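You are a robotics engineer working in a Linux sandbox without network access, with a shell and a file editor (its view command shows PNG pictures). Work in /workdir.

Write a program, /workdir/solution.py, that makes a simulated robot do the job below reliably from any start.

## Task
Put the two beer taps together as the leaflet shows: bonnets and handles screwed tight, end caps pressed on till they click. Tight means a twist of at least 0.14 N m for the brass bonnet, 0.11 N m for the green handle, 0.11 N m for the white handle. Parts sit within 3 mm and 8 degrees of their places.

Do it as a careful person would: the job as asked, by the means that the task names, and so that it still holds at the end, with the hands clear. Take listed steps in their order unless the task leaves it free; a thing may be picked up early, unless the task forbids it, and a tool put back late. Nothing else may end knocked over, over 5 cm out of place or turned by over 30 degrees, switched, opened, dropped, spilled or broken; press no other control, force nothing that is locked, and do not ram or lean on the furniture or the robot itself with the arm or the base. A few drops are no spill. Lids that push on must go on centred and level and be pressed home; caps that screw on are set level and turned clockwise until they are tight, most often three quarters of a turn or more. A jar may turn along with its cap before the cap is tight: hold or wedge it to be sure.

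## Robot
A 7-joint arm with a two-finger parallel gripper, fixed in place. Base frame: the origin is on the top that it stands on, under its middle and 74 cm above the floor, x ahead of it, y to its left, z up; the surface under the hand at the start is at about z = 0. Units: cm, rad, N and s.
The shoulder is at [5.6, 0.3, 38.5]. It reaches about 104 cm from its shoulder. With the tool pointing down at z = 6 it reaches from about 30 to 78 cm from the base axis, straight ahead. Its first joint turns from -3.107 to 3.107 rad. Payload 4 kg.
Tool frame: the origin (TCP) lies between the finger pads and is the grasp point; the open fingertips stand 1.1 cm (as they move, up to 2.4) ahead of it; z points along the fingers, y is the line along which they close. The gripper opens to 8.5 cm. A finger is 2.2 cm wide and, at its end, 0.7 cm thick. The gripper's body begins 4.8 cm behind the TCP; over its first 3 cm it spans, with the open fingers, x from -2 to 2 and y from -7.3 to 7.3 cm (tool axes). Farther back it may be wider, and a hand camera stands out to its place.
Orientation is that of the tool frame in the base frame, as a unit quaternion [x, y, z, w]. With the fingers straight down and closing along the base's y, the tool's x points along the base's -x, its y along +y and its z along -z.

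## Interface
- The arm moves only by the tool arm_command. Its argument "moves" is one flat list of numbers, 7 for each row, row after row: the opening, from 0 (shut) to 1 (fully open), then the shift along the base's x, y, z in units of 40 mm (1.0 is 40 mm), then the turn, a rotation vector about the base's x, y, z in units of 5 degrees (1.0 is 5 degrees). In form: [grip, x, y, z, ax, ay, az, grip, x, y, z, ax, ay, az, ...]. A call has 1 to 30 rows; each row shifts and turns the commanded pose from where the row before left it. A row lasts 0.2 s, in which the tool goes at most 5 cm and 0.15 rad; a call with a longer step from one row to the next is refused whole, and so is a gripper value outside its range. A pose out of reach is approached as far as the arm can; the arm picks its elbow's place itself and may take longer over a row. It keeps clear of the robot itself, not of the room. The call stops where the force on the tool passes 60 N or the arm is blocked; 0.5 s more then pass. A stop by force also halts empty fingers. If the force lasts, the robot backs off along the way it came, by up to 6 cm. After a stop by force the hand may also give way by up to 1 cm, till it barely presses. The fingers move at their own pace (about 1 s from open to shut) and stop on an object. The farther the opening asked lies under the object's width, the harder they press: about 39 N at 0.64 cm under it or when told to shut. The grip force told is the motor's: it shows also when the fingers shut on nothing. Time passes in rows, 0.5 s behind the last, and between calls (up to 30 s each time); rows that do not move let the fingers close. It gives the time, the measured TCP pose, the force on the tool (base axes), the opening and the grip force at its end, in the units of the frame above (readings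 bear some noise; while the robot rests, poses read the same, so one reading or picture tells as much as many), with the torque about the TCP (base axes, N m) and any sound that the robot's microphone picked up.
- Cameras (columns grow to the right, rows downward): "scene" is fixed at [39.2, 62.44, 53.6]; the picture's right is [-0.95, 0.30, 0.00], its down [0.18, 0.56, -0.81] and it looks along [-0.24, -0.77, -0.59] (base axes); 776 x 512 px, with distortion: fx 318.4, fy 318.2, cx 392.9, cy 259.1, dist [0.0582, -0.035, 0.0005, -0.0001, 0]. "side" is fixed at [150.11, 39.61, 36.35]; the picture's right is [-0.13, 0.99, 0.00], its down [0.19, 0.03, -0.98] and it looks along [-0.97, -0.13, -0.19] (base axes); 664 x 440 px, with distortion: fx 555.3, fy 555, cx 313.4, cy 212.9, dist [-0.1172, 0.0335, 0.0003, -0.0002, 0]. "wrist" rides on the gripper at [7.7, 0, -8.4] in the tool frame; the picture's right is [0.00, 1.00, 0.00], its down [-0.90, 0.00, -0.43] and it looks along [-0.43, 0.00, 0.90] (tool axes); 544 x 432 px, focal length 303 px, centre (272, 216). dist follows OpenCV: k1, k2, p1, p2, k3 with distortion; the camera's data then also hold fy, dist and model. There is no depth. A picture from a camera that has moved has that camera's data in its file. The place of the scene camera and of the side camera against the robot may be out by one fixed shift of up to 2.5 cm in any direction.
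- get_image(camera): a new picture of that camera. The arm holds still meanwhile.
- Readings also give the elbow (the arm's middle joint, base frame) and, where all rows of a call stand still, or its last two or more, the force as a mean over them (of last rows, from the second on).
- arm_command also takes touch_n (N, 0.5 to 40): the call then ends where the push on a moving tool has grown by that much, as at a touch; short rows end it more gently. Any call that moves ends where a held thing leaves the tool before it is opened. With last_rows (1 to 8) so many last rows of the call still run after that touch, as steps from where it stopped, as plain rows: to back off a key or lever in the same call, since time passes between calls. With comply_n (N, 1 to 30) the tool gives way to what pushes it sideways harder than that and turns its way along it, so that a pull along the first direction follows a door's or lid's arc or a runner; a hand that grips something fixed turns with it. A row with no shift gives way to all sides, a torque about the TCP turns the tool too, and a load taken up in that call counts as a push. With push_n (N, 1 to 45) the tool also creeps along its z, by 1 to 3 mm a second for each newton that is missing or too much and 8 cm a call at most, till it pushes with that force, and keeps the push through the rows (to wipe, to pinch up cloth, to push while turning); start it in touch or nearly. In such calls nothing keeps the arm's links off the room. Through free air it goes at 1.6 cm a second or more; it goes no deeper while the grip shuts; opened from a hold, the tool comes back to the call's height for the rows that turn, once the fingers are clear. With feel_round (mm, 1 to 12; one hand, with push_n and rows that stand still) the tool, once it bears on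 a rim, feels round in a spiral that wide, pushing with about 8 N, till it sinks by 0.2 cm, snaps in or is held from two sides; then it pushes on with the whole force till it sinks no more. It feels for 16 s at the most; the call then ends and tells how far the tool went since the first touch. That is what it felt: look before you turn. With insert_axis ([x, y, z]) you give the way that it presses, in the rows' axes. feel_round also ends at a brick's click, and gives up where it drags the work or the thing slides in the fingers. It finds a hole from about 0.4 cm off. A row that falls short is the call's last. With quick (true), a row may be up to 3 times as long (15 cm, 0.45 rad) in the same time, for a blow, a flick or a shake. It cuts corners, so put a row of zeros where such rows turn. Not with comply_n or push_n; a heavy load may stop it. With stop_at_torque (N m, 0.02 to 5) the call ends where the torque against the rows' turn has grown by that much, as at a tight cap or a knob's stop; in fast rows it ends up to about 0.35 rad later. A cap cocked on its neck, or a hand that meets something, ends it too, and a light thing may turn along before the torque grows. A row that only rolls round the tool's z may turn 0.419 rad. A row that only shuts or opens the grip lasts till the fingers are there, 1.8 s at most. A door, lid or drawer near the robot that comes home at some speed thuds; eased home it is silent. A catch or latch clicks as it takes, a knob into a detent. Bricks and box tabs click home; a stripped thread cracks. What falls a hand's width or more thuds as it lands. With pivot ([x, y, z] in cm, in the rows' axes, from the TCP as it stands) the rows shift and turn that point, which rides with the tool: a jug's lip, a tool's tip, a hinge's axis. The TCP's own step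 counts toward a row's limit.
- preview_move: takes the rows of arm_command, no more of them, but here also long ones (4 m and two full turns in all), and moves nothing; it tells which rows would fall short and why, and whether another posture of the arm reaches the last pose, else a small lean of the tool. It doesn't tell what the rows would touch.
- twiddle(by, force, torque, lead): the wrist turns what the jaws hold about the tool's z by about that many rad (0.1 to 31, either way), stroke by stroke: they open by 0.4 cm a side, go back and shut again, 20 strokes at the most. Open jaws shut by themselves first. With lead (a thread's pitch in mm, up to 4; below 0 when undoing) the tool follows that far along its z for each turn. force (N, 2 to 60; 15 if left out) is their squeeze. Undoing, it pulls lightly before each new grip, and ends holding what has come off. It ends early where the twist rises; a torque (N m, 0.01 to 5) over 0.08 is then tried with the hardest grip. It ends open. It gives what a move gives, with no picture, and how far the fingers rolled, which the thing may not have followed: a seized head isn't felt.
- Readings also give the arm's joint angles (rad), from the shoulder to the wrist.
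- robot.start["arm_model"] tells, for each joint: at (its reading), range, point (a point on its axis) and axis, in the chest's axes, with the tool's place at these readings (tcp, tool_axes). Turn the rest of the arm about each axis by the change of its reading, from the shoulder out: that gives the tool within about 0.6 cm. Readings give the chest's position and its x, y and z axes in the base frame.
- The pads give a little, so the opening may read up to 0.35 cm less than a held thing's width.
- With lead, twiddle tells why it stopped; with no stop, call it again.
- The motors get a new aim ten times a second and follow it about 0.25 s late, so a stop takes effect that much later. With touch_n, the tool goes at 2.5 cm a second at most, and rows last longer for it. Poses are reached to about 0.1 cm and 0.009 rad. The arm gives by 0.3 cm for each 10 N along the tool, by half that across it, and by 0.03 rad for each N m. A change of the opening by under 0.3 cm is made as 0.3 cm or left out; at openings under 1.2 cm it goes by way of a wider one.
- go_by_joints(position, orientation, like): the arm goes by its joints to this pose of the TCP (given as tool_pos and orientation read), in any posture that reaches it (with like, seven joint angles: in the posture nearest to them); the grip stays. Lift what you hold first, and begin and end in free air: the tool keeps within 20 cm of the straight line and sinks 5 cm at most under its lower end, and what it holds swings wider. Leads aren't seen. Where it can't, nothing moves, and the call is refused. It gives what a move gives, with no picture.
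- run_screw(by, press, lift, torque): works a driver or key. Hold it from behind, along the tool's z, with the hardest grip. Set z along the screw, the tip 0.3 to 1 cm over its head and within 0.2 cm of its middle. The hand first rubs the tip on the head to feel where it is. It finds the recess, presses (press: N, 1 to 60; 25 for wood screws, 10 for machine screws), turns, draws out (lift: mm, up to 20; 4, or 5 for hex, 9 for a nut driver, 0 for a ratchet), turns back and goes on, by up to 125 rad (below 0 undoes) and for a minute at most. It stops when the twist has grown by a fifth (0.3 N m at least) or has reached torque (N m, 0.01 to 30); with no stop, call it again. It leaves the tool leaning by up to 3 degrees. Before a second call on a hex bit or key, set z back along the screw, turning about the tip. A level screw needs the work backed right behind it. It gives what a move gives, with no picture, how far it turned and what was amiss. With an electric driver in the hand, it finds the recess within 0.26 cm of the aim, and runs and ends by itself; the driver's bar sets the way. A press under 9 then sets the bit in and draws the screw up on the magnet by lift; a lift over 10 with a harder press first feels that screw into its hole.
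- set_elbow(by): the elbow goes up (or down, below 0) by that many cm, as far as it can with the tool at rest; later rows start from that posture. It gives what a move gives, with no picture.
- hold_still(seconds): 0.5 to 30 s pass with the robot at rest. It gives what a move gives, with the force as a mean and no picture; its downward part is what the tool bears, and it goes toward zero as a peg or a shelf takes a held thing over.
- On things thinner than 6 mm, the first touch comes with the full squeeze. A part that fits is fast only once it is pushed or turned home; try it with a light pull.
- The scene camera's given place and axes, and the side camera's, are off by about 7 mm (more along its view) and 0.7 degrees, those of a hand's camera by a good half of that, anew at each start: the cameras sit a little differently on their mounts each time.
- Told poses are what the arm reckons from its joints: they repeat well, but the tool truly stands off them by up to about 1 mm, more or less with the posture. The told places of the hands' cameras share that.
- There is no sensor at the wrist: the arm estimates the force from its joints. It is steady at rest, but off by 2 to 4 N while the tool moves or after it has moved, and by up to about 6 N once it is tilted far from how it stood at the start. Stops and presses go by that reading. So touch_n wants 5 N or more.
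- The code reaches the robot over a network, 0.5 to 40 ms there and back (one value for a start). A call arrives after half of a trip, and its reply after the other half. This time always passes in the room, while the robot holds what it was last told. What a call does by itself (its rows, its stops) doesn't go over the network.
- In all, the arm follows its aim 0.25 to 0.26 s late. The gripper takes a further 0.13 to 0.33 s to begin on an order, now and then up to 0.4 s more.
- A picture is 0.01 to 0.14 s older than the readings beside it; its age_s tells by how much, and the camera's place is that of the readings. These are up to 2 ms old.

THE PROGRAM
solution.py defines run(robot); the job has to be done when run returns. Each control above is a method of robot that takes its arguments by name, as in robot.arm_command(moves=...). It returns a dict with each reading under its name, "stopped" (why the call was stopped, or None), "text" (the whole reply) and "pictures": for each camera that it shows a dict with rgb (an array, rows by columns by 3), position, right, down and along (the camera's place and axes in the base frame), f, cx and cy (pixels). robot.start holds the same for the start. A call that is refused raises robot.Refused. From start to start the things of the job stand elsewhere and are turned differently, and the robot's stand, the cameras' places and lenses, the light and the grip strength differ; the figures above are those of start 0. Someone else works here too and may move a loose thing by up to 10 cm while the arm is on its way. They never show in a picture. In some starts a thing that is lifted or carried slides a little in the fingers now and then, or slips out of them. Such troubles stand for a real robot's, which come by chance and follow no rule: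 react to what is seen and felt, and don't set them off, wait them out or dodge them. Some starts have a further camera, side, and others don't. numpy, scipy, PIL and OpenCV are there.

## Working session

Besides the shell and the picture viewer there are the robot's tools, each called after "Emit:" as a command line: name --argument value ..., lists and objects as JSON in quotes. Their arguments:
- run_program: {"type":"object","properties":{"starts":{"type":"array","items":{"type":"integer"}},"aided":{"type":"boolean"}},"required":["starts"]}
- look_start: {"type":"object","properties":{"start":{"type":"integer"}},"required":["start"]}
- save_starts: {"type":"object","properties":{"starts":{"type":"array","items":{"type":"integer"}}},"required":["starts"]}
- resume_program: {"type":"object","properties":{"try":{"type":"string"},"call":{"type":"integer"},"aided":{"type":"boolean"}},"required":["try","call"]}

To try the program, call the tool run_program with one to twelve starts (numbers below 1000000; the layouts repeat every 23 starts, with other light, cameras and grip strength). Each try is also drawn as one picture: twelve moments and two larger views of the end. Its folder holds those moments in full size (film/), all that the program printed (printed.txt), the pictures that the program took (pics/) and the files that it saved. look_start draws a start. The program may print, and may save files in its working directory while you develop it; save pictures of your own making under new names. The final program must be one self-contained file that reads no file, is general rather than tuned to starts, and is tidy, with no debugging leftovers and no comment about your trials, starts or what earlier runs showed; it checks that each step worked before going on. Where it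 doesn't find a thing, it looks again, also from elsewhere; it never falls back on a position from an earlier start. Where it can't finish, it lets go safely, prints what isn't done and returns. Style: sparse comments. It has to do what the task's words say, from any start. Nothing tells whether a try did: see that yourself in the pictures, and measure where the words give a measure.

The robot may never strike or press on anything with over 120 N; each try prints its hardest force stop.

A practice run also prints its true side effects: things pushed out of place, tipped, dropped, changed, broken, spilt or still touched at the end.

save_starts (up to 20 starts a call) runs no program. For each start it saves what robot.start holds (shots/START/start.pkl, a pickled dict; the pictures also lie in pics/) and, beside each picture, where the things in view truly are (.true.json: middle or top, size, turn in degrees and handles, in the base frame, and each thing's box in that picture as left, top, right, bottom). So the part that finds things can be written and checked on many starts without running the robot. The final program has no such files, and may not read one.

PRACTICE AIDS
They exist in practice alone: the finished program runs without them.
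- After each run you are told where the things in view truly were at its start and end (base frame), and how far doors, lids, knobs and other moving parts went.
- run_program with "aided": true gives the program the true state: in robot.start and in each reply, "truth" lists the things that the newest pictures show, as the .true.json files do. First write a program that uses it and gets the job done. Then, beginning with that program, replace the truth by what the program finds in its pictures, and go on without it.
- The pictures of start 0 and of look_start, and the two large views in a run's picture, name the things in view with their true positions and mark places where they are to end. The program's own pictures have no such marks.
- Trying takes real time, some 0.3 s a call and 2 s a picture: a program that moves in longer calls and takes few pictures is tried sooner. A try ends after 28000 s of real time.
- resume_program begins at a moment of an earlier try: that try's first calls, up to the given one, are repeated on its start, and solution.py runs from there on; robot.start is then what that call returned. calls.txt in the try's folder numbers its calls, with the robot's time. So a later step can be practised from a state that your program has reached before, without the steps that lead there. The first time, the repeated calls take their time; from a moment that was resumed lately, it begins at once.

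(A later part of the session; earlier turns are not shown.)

```bash
cd /workdir && cat s_part.py && cat d_log.py
```

```text
# A turned part: (radius, height) profile and the radii of the holes in its lower and upper face.
Shape = namedtuple("Shape", "profile holes")
RING_SHAPE = Shape([(0.84, 0), (0.875, 0.1), (0.875, 0.7), (0.84, 0.8)], (0.46, 0.46))
COLLAR_SHAPE = Shape([(0.89, 0), (0.93, 0.16), (0.93, 1.24), (0.89, 1.4)], (0.45, 0.45))
BONNET_SHAPE = Shape([(1.42, 0), (1.49, 2), (1.31, 2.8)], (0.95, 0.46))
HANDLE_SHAPE = Shape([(0.97, 0), (1.1, 3), (1.36, 4.5), (1.44, 7.2), (1.37, 7.5), (0.25, 7.5), (0.25, 8.2)], (0.4, 0))
CAP_SHAPE = Shape([(1.49, 0), (1.49, 1.24), (1, 1.6), (0.05, 1.85)], (0.3, 0))


def shape_outline(shape, foot, axis, eye, spacing=0.15):
    """Points and tangents of the edges that the part shows to the eye."""
    profile = np.array(shape.profile, float)
    height = (eye - foot) @ axis
    towards = eye - foot - height * axis + 1e-6
    distance = norm(towards)
    frame = np.array([towards / distance, np.cross(axis, towards / distance), axis])
    faces = np.diff(profile, axis=0)[:, ::-1] * [1, -1]
    faces = np.vstack([[0, -1], faces / norm(faces)[:, None], [0, 1]])
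    points, tangents = [], []

    def circle(radius, z, keep):
        angle = np.linspace(0, 2 * np.pi, int(2 * np.pi * radius / spacing) + 1, endpoint=False)
        c, s = np.cos(angle), np.sin(angle)
        shown = keep(lambda n: n[0] * (distance * c - radius) + n[1] * (height - z) > 0)
        points.append(np.stack([radius * c, radius * s, z + 0 * c], 1)[shown])
        tangents.append(np.stack([-s, c, 0 * c], 1)[shown])

    for (radius, z), below, above in zip(profile, faces, faces[1:]):
        sharp = below @ above < 0.75
        circle(radius, z, lambda seen: (seen(below) | seen(above)) & (sharp | (seen(below) != seen(above))))
    for radius, z, face in zip(shape.holes, profile[[0, -1], 1], faces[[0, -1]]):
        if radius:
            circle(radius, z, lambda seen: seen(face))
    for start, end, face in zip(profile, profile[1:], faces[1:]):
        c = (start[0] * face[0] - face[1] * (height - start[1])) / (distance * face[0] + 1e-9)
        for s in np.sqrt(max(0, 1 - c * c)) * np.array([-1, 1]) if abs(c) < 1 else ():
            a, b = (np.array([r * c, r * s, z]) for r, z in (start, end))
            n = int(norm(b - a) * abs(s) * distance / norm(eye - foot) / spacing) + 1
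            points.append(a + (b - a) * (np.arange(n)[:, None] + 0.5) / n)
            tangents.append(np.tile((b - a) / norm(b - a), (n, 1)))
    points, tangents = np.vstack(points), np.vstack(tangents)
    sight = np.array([distance, 0, height]) - points
    probe = points[:, None] + (sight / norm(sight)[:, None])[:, None] * np.linspace(0.3, 7, 16)[:, None]
    inside = norm(probe[..., :2]) < np.interp(probe[..., 2], profile[:, 1], profile[:, 0], 0, 0) - 0.06
    shown = ~inside.any(1)
    return foot + points[shown] @ frame, tangents[shown] @ frame


def grid_search(score, spans, steps, halvings=4):
    """The offsets that score best: a grid over +-spans, then a climb; a span of zero stays put."""
    def best_of(centre, counts, steps):
        axes = [np.arange(-n, n + 1) * step for n, step in zip(counts, steps)]
        trials = centre + np.stack(np.meshgrid(*axes), -1).reshape(-1, len(axes))
        scores = np.concatenate([score(trials[i:i + 1000]) for i in range(0, len(trials), 1000)])
        return trials[scores.argmax()], scores.max()

    spans, steps = np.array(spans, float), np.array(steps, float)
    best, top = best_of(0, (spans / steps + 0.01).astype(int), steps)
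    for _ in range(halvings):
        steps /= 2
        for _ in range(4):
            last = top
            best, top = best_of(best, (spans > 0).astype(int), steps)
            if top < last + 1e-4:
                break
    return best, top


def fit_shape(views, shape, foot, axis, directions, spans, step=0.1, masked=True, doubt=0.):
    """Slide the part's outline along the directions until it fits; returns its foot and the fit's strength."""
    outlines = [shape_outline(shape, foot, axis, view.eye) for view in views]

    def score(trials):
        total = 0
        for view, (points, tangents) in zip(views, outlines):
            moved = points + (trials @ directions)[:, None]
            match = view.edge_match(moved, tangents)
            total += (match * view.sample(view.clear, view.project(moved)) if masked else match).mean(1)
        return total / len(views) - doubt * norm(trials)

    offsets, strength = grid_search(score, spans, [step] * len(spans))
    return foot + offsets @ directions, strength


def rectangle(x, y, z, width, depth, spacing, corner=0.):
    """Points and tangents along the sides of a level rectangle."""
    rows = []
    for along, length, across in ((np.array([1., 0, 0]), width, depth), (np.array([0., 1, 0]), depth, width)):
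        n = int(length / spacing) + 1
        for t in (np.arange(n) + 0.5) / n - 0.5:
            for side in (-0.5, 0.5):
                rows.append([*([x, y, z] + along * t * (length - 2 * corner) + np.cross(UP, along) * side * across),
                             *along])
    return rows


PAN_WIRE = np.array(rectangle(0, 0, 2.15, 17.8, 8.5, 0.4, 0.5) + rectangle(0, 0, 2.15, 17.25, 7.95, 0.4, 0.4)
                    + rectangle(-8.2, 0, 1.7, 0.8, 7.2, 0.4) + rectangle(8.2, 0, 1.7, 0.8, 7.2, 0.4))
GRID_WIRE = np.array(rectangle(0, 0, 0.4, 16.9, 7.6, 0.25)
                     + [row for i in range(-6, 7) for row in rectangle(1.2 * i, 0, 0.4, 0.4, 4.8, 1)]
                     + rectangle(0, -3.35, 1.8, 2.2, 0.7, 0.25) + rectangle(0, 3.35, 1.8, 2.2, 0.7, 0.25))


def fit_wire(views, wire, foot, axes, spans, steps):
    """Shift and turn the wire model (own axes: x, y, z, then turns about them) until it fits the pictures."""
    def placed(trials):
        return foot + trials[:, :3] @ axes.T, axes @ Rotation.from_rotvec(trials[:, 3:], degrees=True).as_matrix()

    def score(trials):
        feet, turns = placed(trials)
        points = feet[:, None] + wire[:, :3] @ turns.transpose(0, 2, 1)
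        tangents = wire[:, 3:] @ turns.transpose(0, 2, 1)
        total = count = 0
        for view in views:
            seen = view.sample(view.clear, view.project(points))
            total, count = total + (view.edge_match(points, tangents) * seen).sum(1), count + seen.sum(1)
        return total / (count + 0.05 * len(wire))

    best, strength = grid_search(score, spans, steps)
    feet, turns = placed(best[None])
    return feet[0], turns[0], strength


def fit_fingers(views):
    """The camera's shift on its mount, from where the edges of the open fingers show."""
    edges = np.array([[[1.09, 4.38, 0.84], [1.09, 4.86, 0.84]], [[0.7, 4.28, 1.13], [-0.7, 4.28, 1.13]],
                      [[-1.09, 4.28, 0.7], [-1.09, 4.28, -1.5]], [[1.09, 4.44, 0.5], [1.09, 4.44, -2.3]],
                      [[1.09, 4.96, 0.6], [1.09, 4.96, -2.3]], [[1.09, 4.54, -2.6], [1.09, 4.86, -2.6]]])
    starts, ends = np.vstack([edges, edges * [1, -1, 1]]).transpose(1, 0, 2)
    points = np.linspace(starts, ends, 6).reshape(-1, 3)
    tangents = np.tile((ends - starts) / norm(ends - starts)[:, None], (6, 1))

    def score(shifts):
        return sum(view.edge_match(view.tool + (points - shifts[:, None]) @ view.tool_axes.T,
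                                   tangents @ view.tool_axes.T).mean(1) for view in views)

    return grid_search(score, [1.4, 1, 1.8], [0.08, 0.08, 0.1])[0]


# ---- dev logging ----
import pickle, functools, time, traceback
np.set_printoptions(precision=2, suppress=True, linewidth=220)
LOG = open('log.txt', 'w'); META = []; STACK = []; J = [None]; TRUTH = {}
def log(*a): LOG.write('  ' * len(STACK) + ' '.join(map(str, a)) + '\n'); LOG.flush()
def short(x):
    if hasattr(x, 'name'): return x.name
    if isinstance(x, View): return 'view'
    if isinstance(x, Pose): return 'P(%.2f %.2f %.1f)' % (*x.origin[:2], x.yaw)
    if isinstance(x, Shape): return 'shape'
    if isinstance(x, (float, np.floating)): return '%.2f' % x
    if isinstance(x, np.ndarray) and x.shape == (3, 3): return 'rv' + str(Rotation.from_matrix(x).as_rotvec(degrees=True))
    if isinstance(x, np.ndarray) and x.size > 12: return 'arr'
    if isinstance(x, dict): return '{' + ' '.join(short(v) for v in x.values()) + '}'
    if isinstance(x, (list, tuple)): return '(' + ' '.join(short(v) for v in x[:6]) + ')'
    return str(x)
TN = {'seal': 'rubber seal', 'friction ring': 'friction ring', 'bonnet': 'brass bonnet', 'collar': 'steel collar', 'orange cap': 'orange end cap', 'blue cap': 'blue end cap'}
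CUR = [None]
def true_now():
    a = J[0].arm; n = CUR[0]
    if n is None: return ''
    n = next((v for k, v in TN.items() if k in n), n)
    c = [t for t in TRUTH.get('now', []) if t['name'] == n]
    if not c: return ''
    t = min(c, key=lambda t: norm(np.array(t['centre']) - a.pos))
    return 'TRUE %s y%s t%s rel %s' % (t['centre'], t['yaw'], t['tilt'], (np.array(t['centre']) - a.pos) @ a.axes)
class Spy:
    def __init__(s, r): s.r = r; s.start = r.start; s.Refused = r.Refused; s.n = 0
    def __getattr__(s, name):
        f = getattr(s.r, name)
        def g(**k):
            o = f(**k); s.n += 1
            if 'truth' in o: TRUTH['now'] = o['truth']
            if name == 'get_image':
                a = J[0].arm
                META.append(dict(tag='/'.join(STACK) + ' ' + str(CUR[0]), pos=a.pos, axes=a.axes, gap=a.gap, truth=o.get('truth'), mount=J[0].mount, call=s.n, cam={k: v for k, v in o['pictures']['wrist'].items() if k != 'rgb'}))
            elif o.get('stopped') or o.get('heard') or 'push_n' in k or 'touch_n' in k or name == 'twiddle' or 'out of reach' in o['text']:
                log('#%d' % s.n, name[:3], {x: y for x, y in k.items() if x in ('push_n', 'touch_n', 'feel_round')}, np.array(o['tool_pos']), 'F', o['contact_force'], 'gap', o['finger_gap'], o.get('fingers rolled', ''), 'HEARD %s' % o['heard'] if o.get('heard') else '', (o.get('stopped') or '')[:70], 'OUT OF REACH' if 'out of reach' in o['text'] else '')
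            return o
        return g
def traced(owner, name, method=True):
    f = getattr(owner, name) if method else globals()[name]
    @functools.wraps(f)
    def g(*a, **k):
        if method: J[0] = a[0]
        if name in ('assemble', 'fit_tray'): CUR[0] = a[1].name; log('==', CUR[0], 'call', a[0].robot.n, 't', a[0].arm.reply['clock'])
        STACK.append(name); t0 = time.process_time()
        try: r = f(*a, **k)
        except Trouble as e:
            STACK.pop(); log('!!', name, type(e).__name__, e, true_now()); raise
        STACK.pop()
        extra = ''
        if name == 'survey': extra = short([J[0].tower, J[0].board, J[0].tray_board, J[0].mount])
        if name == 'feel_stems': extra = [J[0].tower.local(s)[:2] for s in J[0].stems]
        if name in ('look_at_held', 'thread', 'drive'): extra = 'hold %s foot %.2f' % (J[0].hold, J[0].foot_height())
        log(name, '->', short(r), extra, true_now() if method else 'cpu %.1f' % (time.process_time() - t0))
        return r
    setattr(owner, name, g) if method else globals().__setitem__(name, g)
for n in vars(Job).copy():
    if n not in ('__init__', 'look', 'look_from', 'travel', 'check_grip', 'foot_height', 'over_stem', 'run', 'leave_tray', 'take_posture') + globals().get('QUIET', ()) and callable(getattr(Job, n)) and not n.startswith('__'): traced(Job, n)
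for n in ('find_plate', 'fit_plates', 'fit_wire', 'fit_shape'): traced(None, n, False)
_run = run
def run(robot):
    try: _run(Spy(robot))
    except Exception: log(traceback.format_exc()); raise
    finally: pickle.dump(META, open('meta.pkl', 'wb'))
```

```bash
cd /workdir && cat s_job.py
```

```text
STEM_PLACES = ((-5, -0.5), (5, -0.5))
STEM_WIDTH, STEM_STEP, STEM_TIP, PIN_TIP = 0.8, 21.1, 22.4, 29.4
TRAY_PLACE = (0, -5.75)

# slot: its place on the board; seat: the height of its foot when home; grip: where the fingertips go on it.
Tray = namedtuple("Tray", "name wire slot seat grip width turn lean")
PAN = Tray("drip pan", PAN_WIRE, (0, -6.45, 1), 1.2, (0, -4.13, 0.8), 0.27, 180, 0)
GRID = Tray("drip grid", GRID_WIRE, (0, 6, 2.2), 2.9, (0, -3.32, 0.85), 2.2, 90, 15)

# hold: the fingertips' height over its foot; seat and top: its foot and upper face when home.
Kind = namedtuple("Kind", "shape width hold seat top torque")
SEAL = Kind(RING_SHAPE, 1.78, 0.08, 17.7, 18.5, 0)
RING = Kind(RING_SHAPE, 1.78, 0.08, 18.5, 19.3, 0)
BONNET = Kind(BONNET_SHAPE, 3., 0.8, 17., 19.8, 0.25)
COLLAR = Kind(COLLAR_SHAPE, 1.89, 0.1, 19.8, 21.2, 0)
HANDLE = Kind(HANDLE_SHAPE, 2.86, 4.8, 21.2, 28.7, 0.19)
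CAP = Kind(CAP_SHAPE, 3., 0.1, 28.7, 30.55, 0)

Part = namedtuple("Part", "name kind tap slot")
PARTS = [Part("first seal", SEAL, 0, (-7.5, -10)), Part("second seal", SEAL, 1, (-2.5, -10)),
         Part("first friction ring", RING, 0, (2.5, -10)), Part("second friction ring", RING, 1, (7.5, -10)),
         Part("first bonnet", BONNET, 0, (-5, 2)), Part("second bonnet", BONNET, 1, (5, 2)),
         Part("first collar", COLLAR, 0, (-7.5, -4.5)), Part("second collar", COLLAR, 1, (-2.5, -4.5)),
         Part("green handle", HANDLE, 0, (5, 9)), Part("white handle", HANDLE, 1, (-5, 9)),
         Part("orange cap", CAP, 0, (2.5, -4.5)), Part("blue cap", CAP, 1, (7.5, -4.5))]


def polar(radius, angle, z):
    return at_height(SHOULDER, z) + spin(angle)[:, 0] * radius


class Job:
    def __init__(self, robot):
        self.robot, self.arm = robot, Arm(robot)
        self.mount = np.zeros(6)
        self.skyline = STEM_TIP
        self.done = []

    def look(self):
        return View(self.robot.get_image(camera="wrist")["pictures"]["wrist"], self.mount, self.arm.gap)

    def look_from(self, *pose):
        self.arm.move(pose)
        return self.look()

    def travel(self, p, yaw, lean=0., hang=2.5):
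        """Go to a pose by way of a height at which what hangs below the tool clears the taps."""
        z, here = self.skyline + 2 + hang, self.arm.aim
        self.arm.move((at_height(here, max(z, here[2])),), (at_height(p, max(z, p[2])), yaw, lean), (p,))

    def check_grip(self, width):
        if abs(self.arm.gap - width) > max(0.12, 0.12 * width):
            raise Slipped("it is not in the fingers")

    def take_posture(self):
        arm = self.arm
        arm.opening = FULL_OPENING
        arm.move((at_height(arm.aim, 40),))
        joints = np.array(UPRIGHT_JOINTS) + np.radians([-20, 0, 0, 0, 0, 0, 0])
        arm.read(self.robot.go_by_joints(position=polar(36, -20, 40).tolist(), like=joints.tolist(),
                                         orientation=Rotation.from_matrix(tool_axes(160)).as_quat().tolist()))
        arm.sync()

    def find_plates(self):
        """Look over the table for the tower and the two boards, from further places if need be."""
        views = []
        for places in (((32, -20), (46, 10), (60, 30)), ((50, 50), (62, 5), (48, -25), (34, -55))):
            self.travel(polar(*places[0], 40), places[0][1] + 180, -12)
            views += [self.look_from(polar(radius, angle, 40), angle + 180, -12) for radius, angle in places]
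            found = {plate.name: find_plate(views, plate) for plate in PLATES}
            missing = [name for name, (_, likeness) in found.items() if likeness < 0.55]
            if not missing:
                return views, {name: pose for name, (pose, _) in found.items()}
        raise Trouble(f"the {missing[0]} is nowhere to be seen")

    def survey(self):
        """Measure the plates, and the camera's error on its mount, from all round the tower."""
        views, poses = self.find_plates()
        over = poses[TOWER.name](0, -2, self.skyline + 10)
        views += [self.look_from(over, azimuth(over) + turn, 0) for turn in (310, 225, 135, 50)]
        poses, self.mount, support = fit_plates(views, poses, self.mount, True)
        if min(support.values()) < 60:
            raise Trouble("the outlines of the tower and the boards are unclear")
        self.tower, self.board, self.tray_board = (poses[plate.name] for plate in PLATES)

    def feel_stems(self):
        """Pinch each stem from two sides to learn just where the tool meets it."""
        arm, self.stems = self.arm, []
        arm.opening = 2.4
        for place, turns in zip(STEM_PLACES, ((90, 180), (180, 90))):
            stem = self.tower(*place, 0)
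            self.travel(stem + UP * 26, self.tower.yaw + turns[0])
            for turn in turns:
                for _ in range(3):
                    arm.move((stem + UP * 22, self.tower.yaw + turn))
                    arm.grip(0.2)
                    if abs(arm.gap - STEM_WIDTH) > 0.2:
                        raise Trouble("a tap's stem is not where it was seen")
                    across = spin(arm.yaw)[:, 1]
                    miss = (arm.pos - stem) @ across
                    stem = stem + across * miss
                    arm.grip(2.4)
                    if abs(miss) < 0.08:
                        break
            self.stems.append(stem)

    def find_tray(self, tray, foot, yaw):
        """Look at the pan or grid from two sides; returns its foot and axes, and the views."""
        arm = self.arm
        arm.opening = FULL_OPENING
        for wide in (False, True, False):
            guess = Pose(*foot[:2], yaw)
            height, out = (self.skyline + 5, 4) if wide else (18, 6.5)
            poses = [(guess(side * 6, -out, height), yaw + 90 + side * 35, 8) for side in (1, -1)]
            if wide or arm.aim[2] > 20:
                self.travel(*poses[0])
            views = [self.look_from(*pose) for pose in poses]
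            axes = spin(yaw)
            if wide:
                foot, axes, _ = fit_wire(views, tray.wire[::3], foot, axes, [11, 11, 0, 0, 0, 45], [.4, .4, 1, 1, 1, 3])
            near, axes, strength = fit_wire(views, tray.wire, foot, axes, [1.5, 1.5, .6, 1, 1, 4], [.2, .2, .3, 2, 2, 2])
            if strength > 1 and not wide:
                return near, axes, views
            if wide:
                foot, yaw = near, heading(axes)
        raise Trouble(f"the {tray.name} is nowhere to be seen")

    def grasp_tray(self, tray, foot, axes):
        arm = self.arm
        yaw = heading(axes) + tray.turn
        p = foot + axes @ tray.grip - tool_axes(yaw, tray.lean)[:, 2] * tip_lead(tray.width)
        arm.opening = tray.width + 1.5
        arm.move((p + axes @ [0, -4, 8], yaw, tray.lean), (p + UP * 3.5,))
        arm.descend_onto(p)
        arm.grip(max(0., tray.width - 0.8))
        self.check_grip(tray.width)

    def set_tray_down(self, tray, place, far):
        """Carry it in under the spouts, land it a little to the back and draw it to the front stops."""
        arm = self.arm
        yaw, back = place.yaw + tray.turn, spin(place.yaw)[:, 1]
        p = place(*tray.grip) + UP * tray.seat - tool_axes(yaw, tray.lean)[:, 2] * tip_lead(tray.width) + 0.1 * back
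        if far:
            arm.move((at_height(arm.aim, p[2] + 4.5),), (p - 6 * back + UP * 4.2, yaw), (p + UP * 2,))
        else:
            arm.move((at_height(arm.aim, p[2] + 2),), (p + UP * 2, yaw))
        arm.descend_onto(p + UP * 1.5, (0.2, 0))
        arm.go((p - UP,), step=0.3, touch_n=6)
        self.check_grip(tray.width)
        arm.shift(-0.3 * back, step=0.1)
        arm.shift(-UP * 0.6, step=0.2, touch_n=5)
        if arm.pos[2] > p[2] + 0.2:
            arm.press(8, feel_round=4)

    def leave_tray(self, tray, yaw):
        arm = self.arm
        arm.grip(tray.width + 1.3)
        arm.move((arm.aim + UP * 3,), (arm.aim + spin(yaw) @ [0, -6, 9],))

    def fit_tray(self, tray):
        foot, yaw = self.tray_board(*tray.slot), self.tray_board.yaw
        for _ in range(8):
            foot, axes, views = self.find_tray(tray, foot, yaw)
            yaw, place = heading(axes), self.tower.moved(*TRAY_PLACE)
            far = norm(place.local(foot)[:2]) > 3
            if not far:
                seen = fit_plates(views, {TOWER.name: self.tower}, self.mount, False, (5, 3, 2))[0][TOWER.name]
                place = seen.moved(*TRAY_PLACE)
                off = place.local(foot) - UP * tray.seat
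                if norm(off[:2]) < 0.3 and off[2] < 0.17 and axes[2, 2] > np.cos(np.radians(2)):
                    return
            try:
                self.grasp_tray(tray, foot, axes)
                self.set_tray_down(tray, place, far)
                foot, yaw = place(0, 0, tray.seat), place.yaw
            except Slipped:
                yaw = self.arm.yaw - tray.turn
                tips = self.arm.pos + self.arm.axes[:, 2] * tip_lead(tray.width)
                foot = at_height(tips - spin(yaw) @ tray.grip, foot[2])
            self.leave_tray(tray, yaw)
        raise Trouble(f"the {tray.name} would not settle in its place")

    def pick(self, part, foot):
        """Take the part off the board; returns where its foot lies in the tool frame."""
        arm, kind = self.arm, part.kind
        arm.opening = kind.width + 1.4
        yaw = self.board.yaw + 90 if kind is BONNET else azimuth(foot) + 180

        def pose(lean):
            axes = tool_axes(yaw, lean)
            return foot + UP * (kind.hold + 0.02 * abs(lean)) - axes[:, 2] * tip_lead(kind.width), axes

        lean = next((a for a in range(0, -25, -1) if norm(into_reach(*pose(a)) - pose(a)[0]) == 0), -25)
        self.travel(pose(lean)[0] + UP * 7, yaw, lean)
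        foot, strength = fit_shape([self.look()], kind.shape, foot, UP, np.eye(3)[:2], [1.2, 1.2])
        if strength < 0.65:
            raise Trouble(f"the {part.name} is not on the board")
        arm.descend_onto(pose(lean)[0])
        arm.grip(kind.width - 0.7)
        self.check_grip(kind.width)
        return (foot - arm.pos) @ arm.axes * [1, 0, 1]

    def foot_height(self):
        return (self.arm.pos + self.arm.axes @ self.hold)[2]

    def over_stem(self, part, z, yaw=None):
        """The tool's place that has the held part's foot on the tap's axis at this height."""
        axes = tool_axes(self.arm.yaw if yaw is None else yaw, self.arm.lean)
        return self.stems[part.tap] + UP * z - axes @ self.hold

    def look_at_held(self, part, depth_known):
        """See where the part sits in the fingers; true if it has slid."""
        arm, shape = self.arm, part.kind.shape
        self.check_grip(part.kind.width)
        view = self.look()
        foot = arm.pos + arm.axes @ self.hold
        directions = np.array([*spin(arm.yaw).T[:2], UP])
        level, fit = fit_shape([view], shape, foot, UP, directions, [1.4 if depth_known else 0.25, 0.1, 0], masked=False)
        free, free_fit = fit_shape([view], shape, foot, UP, directions, [1.4, 0.1, 1.4], masked=False, doubt=0.15)
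        slid = not depth_known and free_fit > fit + 0.08 and norm(free - foot) > 0.3
        trust = 1 if slid or depth_known else 0.5
        self.hold = self.hold + ((free if slid else level) - foot) @ arm.axes * [trust, 0, trust]
        return slid

    def thread(self, part):
        """Carry the part to its tap and slip it over the tip; true if it has stayed put in the fingers."""
        arm, kind = self.arm, part.kind
        tip, yaw = PIN_TIP if kind is CAP else STEM_TIP, self.tower.yaw + 180
        arm.move((arm.aim + UP * 5,), step=2)
        self.travel(self.over_stem(part, tip + 2.2, yaw), yaw, arm.lean, hang=self.hold[2])
        steady = True
        for attempt in range(5):
            steady &= not self.look_at_held(part, depth_known=attempt % 2)
            arm.descend_onto(self.over_stem(part, tip + 0.7), (0.5, 0))
            arm.go((self.over_stem(part, kind.seat - 0.6),), step=0.3, touch_n=7)
            landed = self.foot_height()
            if landed > tip - 0.35:
                arm.press(10, feel_round=3)
            if kind is CAP:
                if self.click():
                    return True
            elif self.foot_height() < tip - 0.5:
                return steady
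            steady = False
            self.hold = self.hold + (tip - landed) * UP @ arm.axes
            arm.move((arm.aim + UP,), (self.over_stem(part, tip + 2.2),))
        raise Trouble(f"the {part.name} would not go on its tap")

    def click(self):
        arm = self.arm
        for newtons in (20, 32, 45):
            if "snap" not in arm.heard:
                arm.press(newtons)
        return "snap" in arm.heard

    def work_down(self, part):
        """Twist the seal to and fro over the stem's step, then push it down."""
        arm, straight = self.arm, self.arm.yaw
        for n in range(14):
            if self.foot_height() < STEM_STEP - 0.5:
                arm.go((self.over_stem(part, part.kind.seat - 1),), step=0.5)
                return
            yaw = straight - 25 * (-1) ** n
            arm.aim = arm.aim + 0.6 * at_height(arm.pos - self.over_stem(part, 0), 0)
            arm.go((self.over_stem(part, self.foot_height() - 1 - 0.05 * n, yaw), yaw), step=0.3)

    def screw(self, part):
        arm = self.arm
        for _ in range(3):
            arm.read(self.robot.twiddle(by=28, force=20, torque=part.kind.torque, lead=1.25))
            arm.sync()
            arm.opening = arm.gap
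            if "torque asked" in (arm.stopped or ""):
                return True
        return False

    def drive(self, part):
        """Take the held part home along the stem; false if a thread did not come tight."""
        kind = part.kind
        if kind is SEAL:
            self.work_down(part)
        elif kind is CAP:
            return self.click()
        else:
            for _ in range(2):
                if self.foot_height() > kind.seat + (0.85 if kind.torque else 0.3):
                    self.arm.press(10, feel_round=2)
        return self.screw(part) if kind.torque else True

    def feel_top(self, part, clear):
        """Press the fingertips down astride the stem, from over the height clear; returns where they stop."""
        arm, stem = self.arm, self.stems[part.tap]
        gap = 0. if part.kind is CAP else 1.2
        arm.grip(part.kind.width + 1.2)
        arm.move((stem + UP * (clear + 1 + tip_lead(gap)), self.tower.yaw + 180, 0))
        arm.grip(gap)
        arm.go((stem + UP * (part.kind.top - 1.2 + tip_lead(gap)),), step=0.3, touch_n=18)
        top = arm.pos[2] - tip_lead(gap)
        arm.shift(UP)
        arm.grip(part.kind.width + 1.4)
        return top

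    def regrip(self, part, foot_z):
        arm, kind = self.arm, part.kind
        self.hold = np.array([0, 0, tip_lead(kind.width) + kind.hold])
        arm.descend_onto(self.over_stem(part, foot_z), (0.5, 0))
        arm.grip(kind.width - 0.7)
        self.check_grip(kind.width)

    def assemble(self, part):
        arm, kind = self.arm, part.kind
        height = kind.top - kind.seat
        for _ in range(5):
            try:
                self.hold = self.pick(part, self.board(*part.slot, PARTS_BOARD.top))
                arm.heard = ""
                fast = self.thread(part) and self.drive(part)
                for _ in range(4):
                    top = self.feel_top(part, self.foot_height() + height)
                    if top < kind.top - 0.4:
                        raise Slipped(f"the {part.name} is not on its tap")
                    if top < kind.top + 0.25 and (fast or kind in (SEAL, RING, COLLAR)):
                        self.skyline = max(self.skyline, kind.seat + kind.shape.profile[-1][1])
                        return
                    self.regrip(part, top - height)
                    fast = self.drive(part)
                raise Trouble(f"the {part.name} would not go home")
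            except Slipped:
                arm.grip(kind.width + 1.4)
        raise Trouble(f"the {part.name} keeps slipping")

    def run(self):
        self.take_posture()
        self.survey()
        self.feel_stems()
        for tray in (PAN, GRID):
            self.fit_tray(tray)
            self.done.append(tray.name)
        for part in PARTS:
            self.assemble(part)
            self.done.append(part.name)

    def withdraw(self):
        arm = self.arm
        arm.grip(min(arm.gap + 1.5, FULL_OPENING))
        arm.go((at_height(arm.aim, max(arm.aim[2], self.skyline + 10)),))


def run(robot):
    job = Job(robot)
    try:
        job.run()
    except (Trouble, robot.Refused) as trouble:
        left = [thing.name for thing in (PAN, GRID, *PARTS) if thing.name not in job.done]
        print(f"Stopped: {trouble}. Not done: {', '.join(left)}.")
    job.withdraw()
```

```bash
cd /workdir && ls runs | tail -5; ls runs/025* ; cat ds.py dev.py last.sh; cut -c1-190 runs/025*/*/log.txt 2>/dev/null | head -90
```

```text
024_start1
024_start5
024_start8
025_start0
025_start10
runs/025_start0:
calls.txt
film
film.png
log.txt
meta.pkl
pics
printed.txt
solution.py

runs/025_start10:
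calls.txt
film
film.png
log.txt
meta.pkl
pics
printed.txt
solution.py
import glob,pickle,cv2,numpy as np,os
def shots(key):
    run,st=str(key).split('.'); d=f'/workdir/runs/{int(run):03d}_start{st}'
    m=pickle.load(open(d+'/meta.pkl','rb')); f=[x for x in sorted(glob.glob(d+'/pics/*_wrist.png'),key=lambda x:int(os.path.basename(x).split('_')[0])) if '/000_' not in x]
    f=f[-len(m):] if len(f)>len(m) else f
    assert len(f)==len(m),(len(f),len(m))
    for a,b in zip(m,f): a['file']=b; a['run']=key
    return m
if __name__=='__main__':
    import sys,re
    from mont import mont
    # ds.py cols scale x,y,w,h|- regex runs...
    m=[s for r in sys.argv[5:] for s in shots(r) if re.search(sys.argv[4],s['tag'])]
    x,y,w,h=map(int,sys.argv[3].split(',')) if sys.argv[3]!='-' else (0,0,544,432)
    cv2.imwrite('v/a.png',mont([cv2.imread(s['file'])[y:y+h,x:x+w] for s in m],int(sys.argv[1]),float(sys.argv[2]),[f"{s['run']} {s['tag']}" for s in m])); print(len(m))
import numpy as np,cv2,time
from ds import shots
from mont import mont
exec(open('s_arm.py').read()+open('s_see.py').read()+open('s_part.py').read())
np.set_printoptions(precision=2,suppress=True,linewidth=200)
def view(s,mount=np.zeros(7)):
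    c=dict(s['cam']); c['rgb']=cv2.imread(s['file'])[...,::-1]; v=View(c,mount,s['pos'],s['axes'],s['gap']); v.s=s; return v
def bgr(v): return np.ascontiguousarray(v.rgb[...,::-1].astype(np.uint8))
def tru(s,name,near=None):
    c=[t for t in s['truth'] if t['name']==name]
    if not c: return None
    return min(c,key=lambda t:norm(np.array(t['centre'])-near)) if near is not None else c[0]
RUNS=['22.1']+[f'23.{i}' for i in range(2,10)]
import pickle,re
CAL=pickle.load(open('cal.pkl','rb'))
SH={'seal':RING_SHAPE,'ring':RING_SHAPE,'collar':COLLAR_SHAPE,'bonnet':BONNET_SHAPE,'handle':HANDLE_SHAPE,'cap':CAP_SHAPE}
NAMES={'seal':['rubber seal']*2,'ring':['friction ring']*2,'bonnet':['brass bonnet']*2,'collar':['steel collar']*2,'handle':['green handle','white handle'],'cap':['orange end cap','blue end cap']}
SLOTS={'seal':[(-7.5,-10),(-2.5,-10)],'ring':[(2.5,-10),(7.5,-10)],'bonnet':[(-5,2),(5,2)],'collar':[(-7.5,-4.5),(-2.5,-4.5)],'handle':[(5,9),(-5,9)],'cap':[(2.5,-4.5),(7.5,-4.5)]}
def overlay(v,P,half=50,sc=3,txt=''):
    uv=v.project(P); c=((uv.min(0)+uv.max(0))/2).round().astype(int)
    o=cv2.resize(cv2.getRectSubPix(cv2.imread(v.s['file']),(2*half+1,)*2,(float(c[0]),float(c[1]))),None,fx=sc,fy=sc,interpolation=cv2.INTER_CUBIC)
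    for p in (uv-c+half+.5)*sc-.5: cv2.circle(o,tuple(p.round().astype(int)),1,(0,0,255),-1)
    cv2.putText(o,txt,(2,12),0,.45,(0,255,255)); return o
ls -d /workdir/runs/* | tail -${1:-1}
```

```bash
cd /workdir && cut -c1-200 runs/025_start0/log.txt | grep -v fit_shape | head -150
```

```text
    find_plate -> (P(50.13 12.47 42.0) 0.79)  cpu 0.7
    find_plate -> (P(66.62 30.51 45.0) 0.78)  cpu 0.7
    find_plate -> (P(32.12 -7.54 30.0) 0.87)  cpu 0.7
  find_plates -> ((view view view) {P(50.13 12.47 42.0) P(66.62 30.51 45.0) P(32.12 -7.54 30.0)})  
  fit_plates -> ({P(49.35 12.74 42.3) P(65.70 30.30 45.0) P(31.80 -7.03 30.4)} [-0.2   0.03  1.1  -0.34 -0.24 -0.42] {349 296 294})  cpu 0.3
survey -> None (P(49.35 12.74 42.3) P(65.70 30.30 45.0) P(31.80 -7.03 30.4) [-0.2   0.03  1.1  -0.34 -0.24 -0.42]) 
feel_stems -> None [array([-5.01, -0.51]), array([ 4.99, -0.51])] 
== drip pan call 31 t 55.5
    fit_wire -> ([ 34.97 -12.67   0.76] rv[ 0.49  0.13 30.54] 1.62)  cpu 1.1
  find_tray -> ([ 34.97 -12.67   0.76] rv[ 0.49  0.13 30.54] (view view))  TRUE [35.0, -12.7, 2.1] y30.0 t0 rel [-6.46 -1.01 16.94]
  grasp_tray -> None  TRUE [35.0, -12.7, 2.1] y31.0 t0 rel [-0.01 -4.19  1.78]
    #45 arm {'touch_n': 6} [56.    5.52  4.39] F [-0.7, 0.0, 1.3] gap 0.27   stopped in row 8: the force on the tool changed by as much as was aske 
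    #47 arm {'touch_n': 5} [56.1   5.34  4.1 ] F [-2.7, 0.3, -1.4] gap 0.27   stopped in row 3: the force on the tool changed by as much as was aske 
  set_tray_down -> None  TRUE [53.3, 8.4, 2.3] y42.0 t0 rel [-0.01 -4.14  1.81]
    fit_wire -> ([53.23  8.49  0.92] rv[ 0.52  0.07 42.47] 1.80)  cpu 0.9
  find_tray -> ([53.23  8.49  0.92] rv[ 0.52  0.07 42.47] (view view))  TRUE [53.3, 8.4, 2.3] y42.0 t0 rel [-6.52 -1.25 16.77]
  fit_plates -> ({P(49.39 12.78 42.2)} [-0.2   0.03  1.1  -0.34 -0.24 -0.42] {76})  cpu 0.1
fit_tray -> None  TRUE [53.3, 8.4, 2.3] y42.0 t0 rel [-6.52 -1.25 16.77]
== drip grid call 53 t 87.3
    fit_wire -> ([28.7  -1.94  2.16] rv[-1.38 -0.24 30.54] 1.37)  cpu 1.0
  find_tray -> ([28.7  -1.94  2.16] rv[-1.38 -0.24 30.54] (view view))  TRUE [28.7, -1.9, 3.1] y30.0 t0 rel [-6.61 -1.05 15.93]
  grasp_tray -> None  TRUE [28.8, -1.9, 3.1] y31.0 t0 rel [-3.17 -0.06  3.15]
    #66 arm {'touch_n': 6} [55.82  5.65  6.05] F [0.2, -0.6, 2.3] gap 2.19   stopped in row 8: the force on the tool changed by as much as was aske 
    #68 arm {'touch_n': 5} [56.05  5.45  6.05] F [-1.1, -1.8, 1.6] gap 2.19   stopped in row 3: the force on the tool changed by as much as was aske 
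  set_tray_down -> None  TRUE [53.4, 8.4, 4.0] y43.0 t4 rel [-3.3  -0.04  3.  ]
    fit_wire -> ([53.3   8.39  2.77] rv[ 3.01  1.44 42.58] 1.69)  cpu 1.4
  find_tray -> ([53.3   8.39  2.77] rv[ 3.01  1.44 42.58] (view view))  TRUE [53.4, 8.4, 3.8] y43.0 t0 rel [-6.61 -1.38 15.29]
  fit_plates -> ({P(49.21 12.63 42.3)} [-0.2   0.03  1.1  -0.34 -0.24 -0.42] {101})  cpu 0.0
  grasp_tray -> None  TRUE [53.4, 8.4, 3.8] y42.0 t0 rel [-3.38 -0.08  3.07]
    #83 arm {'touch_n': 6} [55.7   5.54  6.4 ] F [0.0, -1.3, 1.1] gap 2.19   stopped in row 7: the force on the tool changed by as much as was aske 
    #85 arm {'touch_n': 5} [55.89  5.39  5.96] F [-1.8, -0.8, 3.9] gap 2.19    
  set_tray_down -> None  TRUE [53.2, 8.4, 3.9] y42.0 t1 rel [-3.38 -0.07  3.01]
    fit_wire -> ([53.22  8.38  2.73] rv[ 3.43  1.05 42.05] 1.81)  cpu 1.2
  find_tray -> ([53.22  8.38  2.73] rv[ 3.43  1.05 42.05] (view view))  TRUE [53.3, 8.4, 3.8] y42.0 t0 rel [-6.68 -1.4  15.24]
  fit_plates -> ({P(49.26 12.66 42.4)} [-0.2   0.03  1.1  -0.34 -0.24 -0.42] {100})  cpu 0.0
  grasp_tray -> None  TRUE [53.3, 8.4, 3.8] y42.0 t0 rel [-3.4  -0.1   3.08]
    #97 arm {} [55.65  5.49  8.05] F [0.7, -0.4, 0.3] gap 1.41   stopped in row 2: the held thing left the tool; the commanded pose is  
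  !! set_tray_down Slipped it slipped out of the fingers TRUE [53.3, 8.4, 3.8] y42.0 t0 rel [-2.51 -0.27  5.07]
    fit_wire -> ([53.28  8.3   2.69] rv[-0.02  0.4  42.2 ] 1.67)  cpu 1.0
  find_tray -> ([53.28  8.3   2.69] rv[-0.02  0.4  42.2 ] (view view))  TRUE [53.3, 8.4, 3.8] y42.0 t0 rel [-6.67 -1.36 15.25]
  fit_plates -> ({P(49.31 12.60 42.4)} [-0.2   0.03  1.1  -0.34 -0.24 -0.42] {93})  cpu 0.0
fit_tray -> None  TRUE [53.3, 8.4, 3.8] y42.0 t0 rel [-6.67 -1.36 15.25]
== first seal call 103 t 153.6
  pick -> [-0.07  0.    2.47]  TRUE [67.5, 18.1, 1.4] y45.0 t0 rel [-0.21 -0.07  2.07]
    look_at_held -> True hold [-0.27  0.    2.79] foot 24.27 TRUE [45.9, 8.9, 25.0] y71.0 t0 rel [-0.13 -0.01  2.06]
    #115 arm {'touch_n': 7} [46.22  9.18 24.4 ] F [-0.5, 0.1, 1.4] gap 1.77   stopped in row 7: the force on the tool changed by as much as was aske 
  thread -> False hold [-0.27  0.    2.79] foot 21.61 TRUE [46.1, 9.1, 22.3] y71.0 t0 rel [-0.14 -0.01  2.1 ]
    #119 arm {'touch_n': 18} [46.    9.   24.95] F [-0.4, -0.8, 1.9] gap 1.23   stopped in row 7: the force on the tool changed by as much as was aske 
  feel_top -> 22.55  TRUE [46.1, 9.1, 22.0] y71.0 t1 rel [0.18 0.01 3.94]
  regrip -> None  TRUE [46.1, 9.1, 22.0] y71.0 t1 rel [ 0.14 -0.    2.23]
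    work_down -> None  TRUE [46.1, 9.1, 18.1] y47.0 t0 rel [ 0.15 -0.09  2.31]
  drive -> True hold [0.   0.   2.47] foot 17.94 TRUE [46.1, 9.1, 18.1] y47.0 t0 rel [ 0.15 -0.09  2.31]
    #132 arm {'touch_n': 18} [45.94  8.89 20.91] F [-0.3, -1.1, 2.1] gap 1.23   stopped in row 9: the force on the tool changed by as much as was aske 
  feel_top -> 18.51  TRUE [46.1, 9.1, 18.1] y47.0 t0 rel [ 0.23 -0.02  3.8 ]
assemble -> None  TRUE [46.1, 9.1, 18.1] y47.0 t0 rel [ 0.23 -0.02  3.8 ]
== second seal call 134 t 198.4
  pick -> [0.06 0.   2.44]  TRUE [71.0, 21.7, 1.4] y46.0 t0 rel [ 0.01 -0.09  2.04]
    look_at_held -> False hold [0.08 0.   2.44] foot 24.55 TRUE [53.4, 15.7, 25.0] y70.0 t0 rel [0.04 0.   1.99]
    #146 arm {'touch_n': 7} [53.44 15.7  24.46] F [1.3, 1.4, -0.1] gap 1.77   stopped in row 6: the force on the tool changed by as much as was aske 
    look_at_held -> False hold [ 0.5  -0.    2.06] foot 24.71 TRUE [53.3, 15.7, 24.8] y70.0 t1 rel [ 0.06 -0.04  1.97]
    #151 arm {'touch_n': 7} [53.04 15.46 24.79] F [-0.7, -1.8, 3.2] gap 1.77   stopped in row 5: the force on the tool changed by as much as was aske 
    #152 arm {'push_n': 10, 'feel_round': 3} [53.26 15.72 24.25] F [1.0, 0.9, 0.2] gap 1.77   stopped in row 6: it sank and bears again, or is held from two sides;  
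    look_at_held -> True hold [-0.04 -0.    2.7 ] foot 24.28 TRUE [53.1, 15.5, 25.0] y70.0 t2 rel [ 0.11 -0.03  1.98]
    #157 arm {'touch_n': 7} [53.39 15.73 24.49] F [0.8, 1.1, 0.0] gap 1.77   stopped in row 7: the force on the tool changed by as much as was aske 
  thread -> False hold [-0.04 -0.    2.7 ] foot 21.79 TRUE [53.5, 15.8, 22.5] y71.0 t2 rel [0.08 0.02 1.99]
    #161 arm {'touch_n': 18} [53.41 15.74 25.01] F [-0.9, 0.2, 1.5] gap 1.17   stopped in row 8: the force on the tool changed by as much as was aske 
  feel_top -> 22.61  TRUE [53.5, 15.8, 22.2] y70.0 t1 rel [0.19 0.05 3.84]
  regrip -> None  TRUE [53.5, 15.8, 22.2] y71.0 t1 rel [0.14 0.02 2.11]
    work_down -> None  TRUE [53.5, 15.8, 18.2] y96.0 t1 rel [0.15 0.03 2.05]
  drive -> True hold [0.   0.   2.47] foot 17.78 TRUE [53.5, 15.8, 18.2] y96.0 t1 rel [0.15 0.03 2.05]
    #175 arm {'touch_n': 18} [53.39 15.66 20.99] F [-1.4, -0.6, 2.9] gap 1.23   stopped in row 8: the force on the tool changed by as much as was aske 
  feel_top -> 18.59  TRUE [53.5, 15.8, 18.2] y96.0 t1 rel [ 0.11 -0.03  3.72]
assemble -> None  TRUE [53.5, 15.8, 18.2] y96.0 t1 rel [ 0.11 -0.03  3.72]
== first friction ring call 177 t 268.3
  pick -> [-0.01 -0.    2.48]  TRUE [74.6, 25.1, 1.4] y45.0 t0 rel [0.03 0.01 2.08]
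    look_at_held -> False hold [ 0.06 -0.    2.49] foot 24.54 TRUE [46.0, 9.0, 25.0] y88.0 t0 rel [0.05 0.01 2.03]
    #189 arm {'touch_n': 7} [45.85  8.84 23.54] F [0.2, 0.7, 2.0] gap 1.77   stopped in row 9: the force on the tool changed by as much as was aske 
  thread -> True hold [ 0.06 -0.    2.49] foot 21.06 TRUE [45.9, 9.0, 21.5] y68.0 t1 rel [ 0.03 -0.08  2.04]
    #190 arm {'push_n': 10, 'feel_round': 2} [45.89  8.86 20.93] F [-1.8, -0.3, 2.9] gap 1.77   stopped in row 6: it sank and bears again, or is held from two sides;  
  drive -> True hold [ 0.06 -0.    2.49] foot 18.45 TRUE [46.0, 9.0, 18.9] y68.0 t0 rel [ 0.07 -0.02  2.04]
    #194 arm {'touch_n': 18} [46.01  9.04 21.71] F [-0.7, 1.2, 2.6] gap 1.17   stopped in row 8: the force on the tool changed by as much as was aske 
  feel_top -> 19.31  TRUE [46.0, 9.0, 18.9] y68.0 t0 rel [0.01 0.02 3.78]
assemble -> None  TRUE [46.0, 9.0, 18.9] y68.0 t0 rel [0.01 0.02 3.78]
== second friction ring call 196 t 296.3
  pick -> [-0.11  0.    2.63]  TRUE [78.1, 28.7, 1.4] y45.0 t0 rel [-0.02  0.01  2.24]
    look_at_held -> False hold [-0.03  0.    2.64] foot 24.62 TRUE [53.3, 15.7, 25.0] y66.0 t0 rel [-0.01 -0.03  2.26]
    #208 arm {'touch_n': 7} [53.03 15.38 21.14] F [-1.8, 0.4, 1.9] gap 1.8   stopped in row 18: the force on the tool changed by as much as was ask 
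  thread -> True hold [-0.03  0.    2.64] foot 18.54 TRUE [53.4, 15.7, 18.9] y66.0 t0 rel [0.05 0.   2.29]
  drive -> True hold [-0.03  0.    2.64] foot 18.54 TRUE [53.4, 15.7, 18.9] y66.0 t0 rel [0.05 0.   2.29]
    #212 arm {'touch_n': 18} [53.33 15.7  21.74] F [-1.3, -0.2, 3.8] gap 1.17   stopped in row 8: the force on the tool changed by as much as was aske 
  feel_top -> 19.34  TRUE [53.4, 15.7, 18.9] y66.0 t1 rel [0.04 0.03 3.84]
assemble -> None  TRUE [53.4, 15.7, 18.9] y66.0 t1 rel [0.04 0.03 3.84]
== first bonnet call 214 t 323.3
  pick -> [ 0.01 -0.    3.15]  TRUE [60.8, 28.3, 2.4] y45.0 t0 rel [-0.11 -0.04  1.75]
    look_at_held -> True hold [-0.12  0.    3.46] foot 24.36 TRUE [45.8, 8.8, 26.1] y132.0 t0 rel [-0.08 -0.02  1.72]
    #226 arm {'touch_n': 7} [46.12  9.09 21.87] F [-0.6, -0.9, 0.5] gap 3.0   stopped in row 19: the force on the tool changed by as much as was ask 
  thread -> False hold [-0.12  0.    3.46] foot 18.41 TRUE [46.1, 9.1, 20.1] y132.0 t0 rel [-0.   -0.02  1.77]
    #230 arm {'touch_n': 18} [46.03  8.96 22.63] F [-1.2, -0.8, 2.7] gap 1.2   stopped in row 11: the force on the tool changed by as much as was ask 
  feel_top -> 20.23  TRUE [46.0, 9.0, 18.8] y131.0 t0 rel [ 0.06 -0.02  4.84]
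  regrip -> None  TRUE [46.0, 9.0, 18.8] y131.0 t0 rel [0.09 0.   1.74]
      #236 twi {} [46.07  8.96 20.19] F [0.5, 1.6, 0.6] gap 4.47 16.93   
      #237 twi {} [46.    9.03 20.15] F [-0.1, -0.6, -0.1] gap 4.47 1.78  the twist at the wrist rose to the torque asked for 
    screw -> True  TRUE [46.0, 9.0, 18.4] y133.0 t0 rel [0.04 0.   1.75]
  drive -> True hold [0.   0.   3.13] foot 17.02 TRUE [46.0, 9.0, 18.4] y133.0 t0 rel [0.04 0.   1.75]
    #241 arm {'touch_n': 18} [45.97  8.96 22.22] F [0.4, 0.3, 2.5] gap 1.17   stopped in row 8: the force on the tool changed by as much as was aske 
  feel_top -> 19.82  TRUE [46.0, 9.0, 18.4] y133.0 t0 rel [0.02 0.05 4.78]
assemble -> None  TRUE [46.0, 9.0, 18.4] y133.0 t0 rel [0.02 0.05 4.78]
== second bonnet call 243 t 460.8
  pick -> [-0.06 -0.    3.09]  TRUE [68.0, 35.5, 2.4] y45.0 t0 rel [-0.02 -0.11  1.69]
    look_at_held -> True hold [-0.12  0.    3.43] foot 24.30 TRUE [53.4, 15.8, 26.0] y133.0 t0 rel [0.01 0.01 1.73]
    #255 arm {'touch_n': 7} [53.43 15.79 21.81] F [-0.4, -0.1, 2.5] gap 3.0   stopped in row 19: the force on the tool changed by as much as was ask 
  thread -> False hold [-0.12  0.    3.43] foot 18.38 TRUE [53.4, 15.8, 20.1] y133.0 t0 rel [-0.01 -0.02  1.71]
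    #259 arm {'touch_n': 18} [53.43 15.77 22.65] F [-1.5, -0.4, 3.4] gap 1.2   stopped in row 10: the force on the tool changed by as much as was ask 
  feel_top -> 20.25  TRUE [53.4, 15.8, 18.8] y134.0 t0 rel [ 0.07 -0.02  4.82]
  regrip -> None  TRUE [53.4, 15.8, 18.8] y134.0 t0 rel [ 0.07 -0.03  1.81]
      #265 twi {} [53.38 15.77 20.34] F [0.6, -1.2, 0.4] gap 4.47 16.581   
      #266 twi {} [53.36 15.74 20.27] F [-0.7, -1.1, 0.6] gap 4.47 2.077  the twist at the wrist rose to the torque asked for 
    screw -> True  TRUE [53.4, 15.8, 18.4] y136.0 t0 rel [-0.06 -0.06  1.87]
  drive -> True hold [0.   0.   3.13] foot 17.14 TRUE [53.4, 15.8, 18.4] y136.0 t0 rel [-0.06 -0.06  1.87]
    #270 arm {'touch_n': 18} [53.32 15.71 22.2 ] F [-0.6, -0.3, 3.7] gap 1.17   stopped in row 8: the force on the tool changed by as much as was aske 
  feel_top -> 19.80  TRUE [53.4, 15.8, 18.4] y136.0 t0 rel [ 0.11 -0.01  4.74]
assemble -> None  TRUE [53.4, 15.8, 18.4] y136.0 t0 rel [ 0.11 -0.01  4.74]
== first collar call 272 t 597.4
  pick -> [ 0.01 -0.    2.49]  TRUE [63.6, 22.0, 1.7] y45.0 t0 rel [-0.01 -0.11  1.79]
    look_at_held -> False hold [ 0.07 -0.    2.49] foot 24.58 TRUE [45.9, 9.0, 25.3] y66.0 t0 rel [-0.04 -0.02  1.77]
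    #284 arm {'touch_n': 7} [46.    9.02 22.24] F [-0.6, -1.0, 1.6] gap 1.89   stopped in row 14: the force on the tool changed by as much as was ask 
  thread -> True hold [ 0.07 -0.    2.49] foot 19.75 TRUE [46.0, 9.0, 20.5] y67.0 t0 rel [-0.01  0.02  1.74]
  drive -> True hold [ 0.07 -0.    2.49] foot 19.75 TRUE [46.0, 9.0, 20.5] y67.0 t0 rel [-0.01  0.02  1.74]
    #288 arm {'touch_n': 18} [46.04  9.08 23.57] F [-1.3, 0.2, 2.2] gap 1.17   stopped in row 8: the force on the tool changed by as much as was aske 
  feel_top -> 21.17  TRUE [46.0, 9.0, 20.5] y67.0 t0 rel [-0.03  0.06  4.04]
assemble -> None  TRUE [46.0, 9.0, 20.5] y67.0 t0 rel [-0.03  0.06  4.04]
== second collar call 290 t 621.4
  pick -> [ 0.01 -0.    2.51]  TRUE [67.2, 25.4, 1.7] y45.0 t0 rel [-0.04  0.02  1.81]
    look_at_held -> False hold [ 0.05 -0.    2.51] foot 24.56 TRUE [53.3, 15.7, 25.3] y65.0 t0 rel [-0.04  0.01  1.77]
    #302 arm {'touch_n': 7} [53.37 15.76 23.62] F [2.2, -1.2, 1.8] gap 1.89   stopped in row 10: the force on the tool changed by as much as was ask 
  thread -> True hold [ 0.05 -0.    2.51] foot 21.11 TRUE [53.3, 15.7, 21.8] y65.0 t0 rel [-0.09 -0.01  1.82]
    #303 arm {'push_n': 10, 'feel_round': 2} [53.41 15.83 22.28] F [-0.3, -0.2, 2.4] gap 1.89   stopped in row 6: it sank and bears again, or is held from two sides;  
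  drive -> True hold [ 0.05 -0.    2.51] foot 19.77 TRUE [53.4, 15.8, 20.5] y65.0 t0 rel [-0.02  0.01  1.78]
    #307 arm {'touch_n': 18} [53.4  15.73 23.58] F [0.0, -0.9, 1.9] gap 1.17   stopped in row 8: the force on the tool changed by as much as was aske 
  feel_top -> 21.18  TRUE [53.4, 15.8, 20.5] y65.0 t0 rel [ 0.12 -0.06  4.06]
assemble -> None  TRUE [53.4, 15.8, 20.5] y65.0 t0 rel [ 0.12 -0.06  4.06]
== green handle call 309 t 648.1
  pick -> [-0.05 -0.    7.15]  TRUE [62.9, 40.3, 5.1] y45.0 t0 rel [-0.19 -0.04  3.05]
    look_at_held -> True hold [-0.26  0.    7.43] foot 24.26 TRUE [45.7, 8.9, 28.7] y52.0 t0 rel [-0.19 -0.    2.98]
    #321 arm {'touch_n': 7} [46.12  9.12 28.73] F [1.2, -0.8, 2.6] gap 2.85   stopped in row 9: the force on the tool changed by as much as was aske 
  thread -> False hold [-0.26  0.    7.43] foot 21.31 TRUE [46.0, 9.0, 25.7] y52.0 t0 rel [-0.17  0.02  3.03]
    #325 arm {'touch_n': 18} [45.94  8.96 31.5 ] F [-1.4, -1.1, 2.4] gap 1.23   stopped in row 7: the force on the tool changed by as much as was aske 
  feel_top -> 29.10  TRUE [46.0, 9.0, 25.7] y52.0 t0 rel [0.1  0.05 6.81]
  regrip -> None  TRUE [46.0, 9.0, 25.7] y52.0 t0 rel [0.04 0.05 3.  ]
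      #331 twi {} [45.99  9.02 28.48] F [0.5, 0.1, 0.4] gap 4.23 16.93   
```

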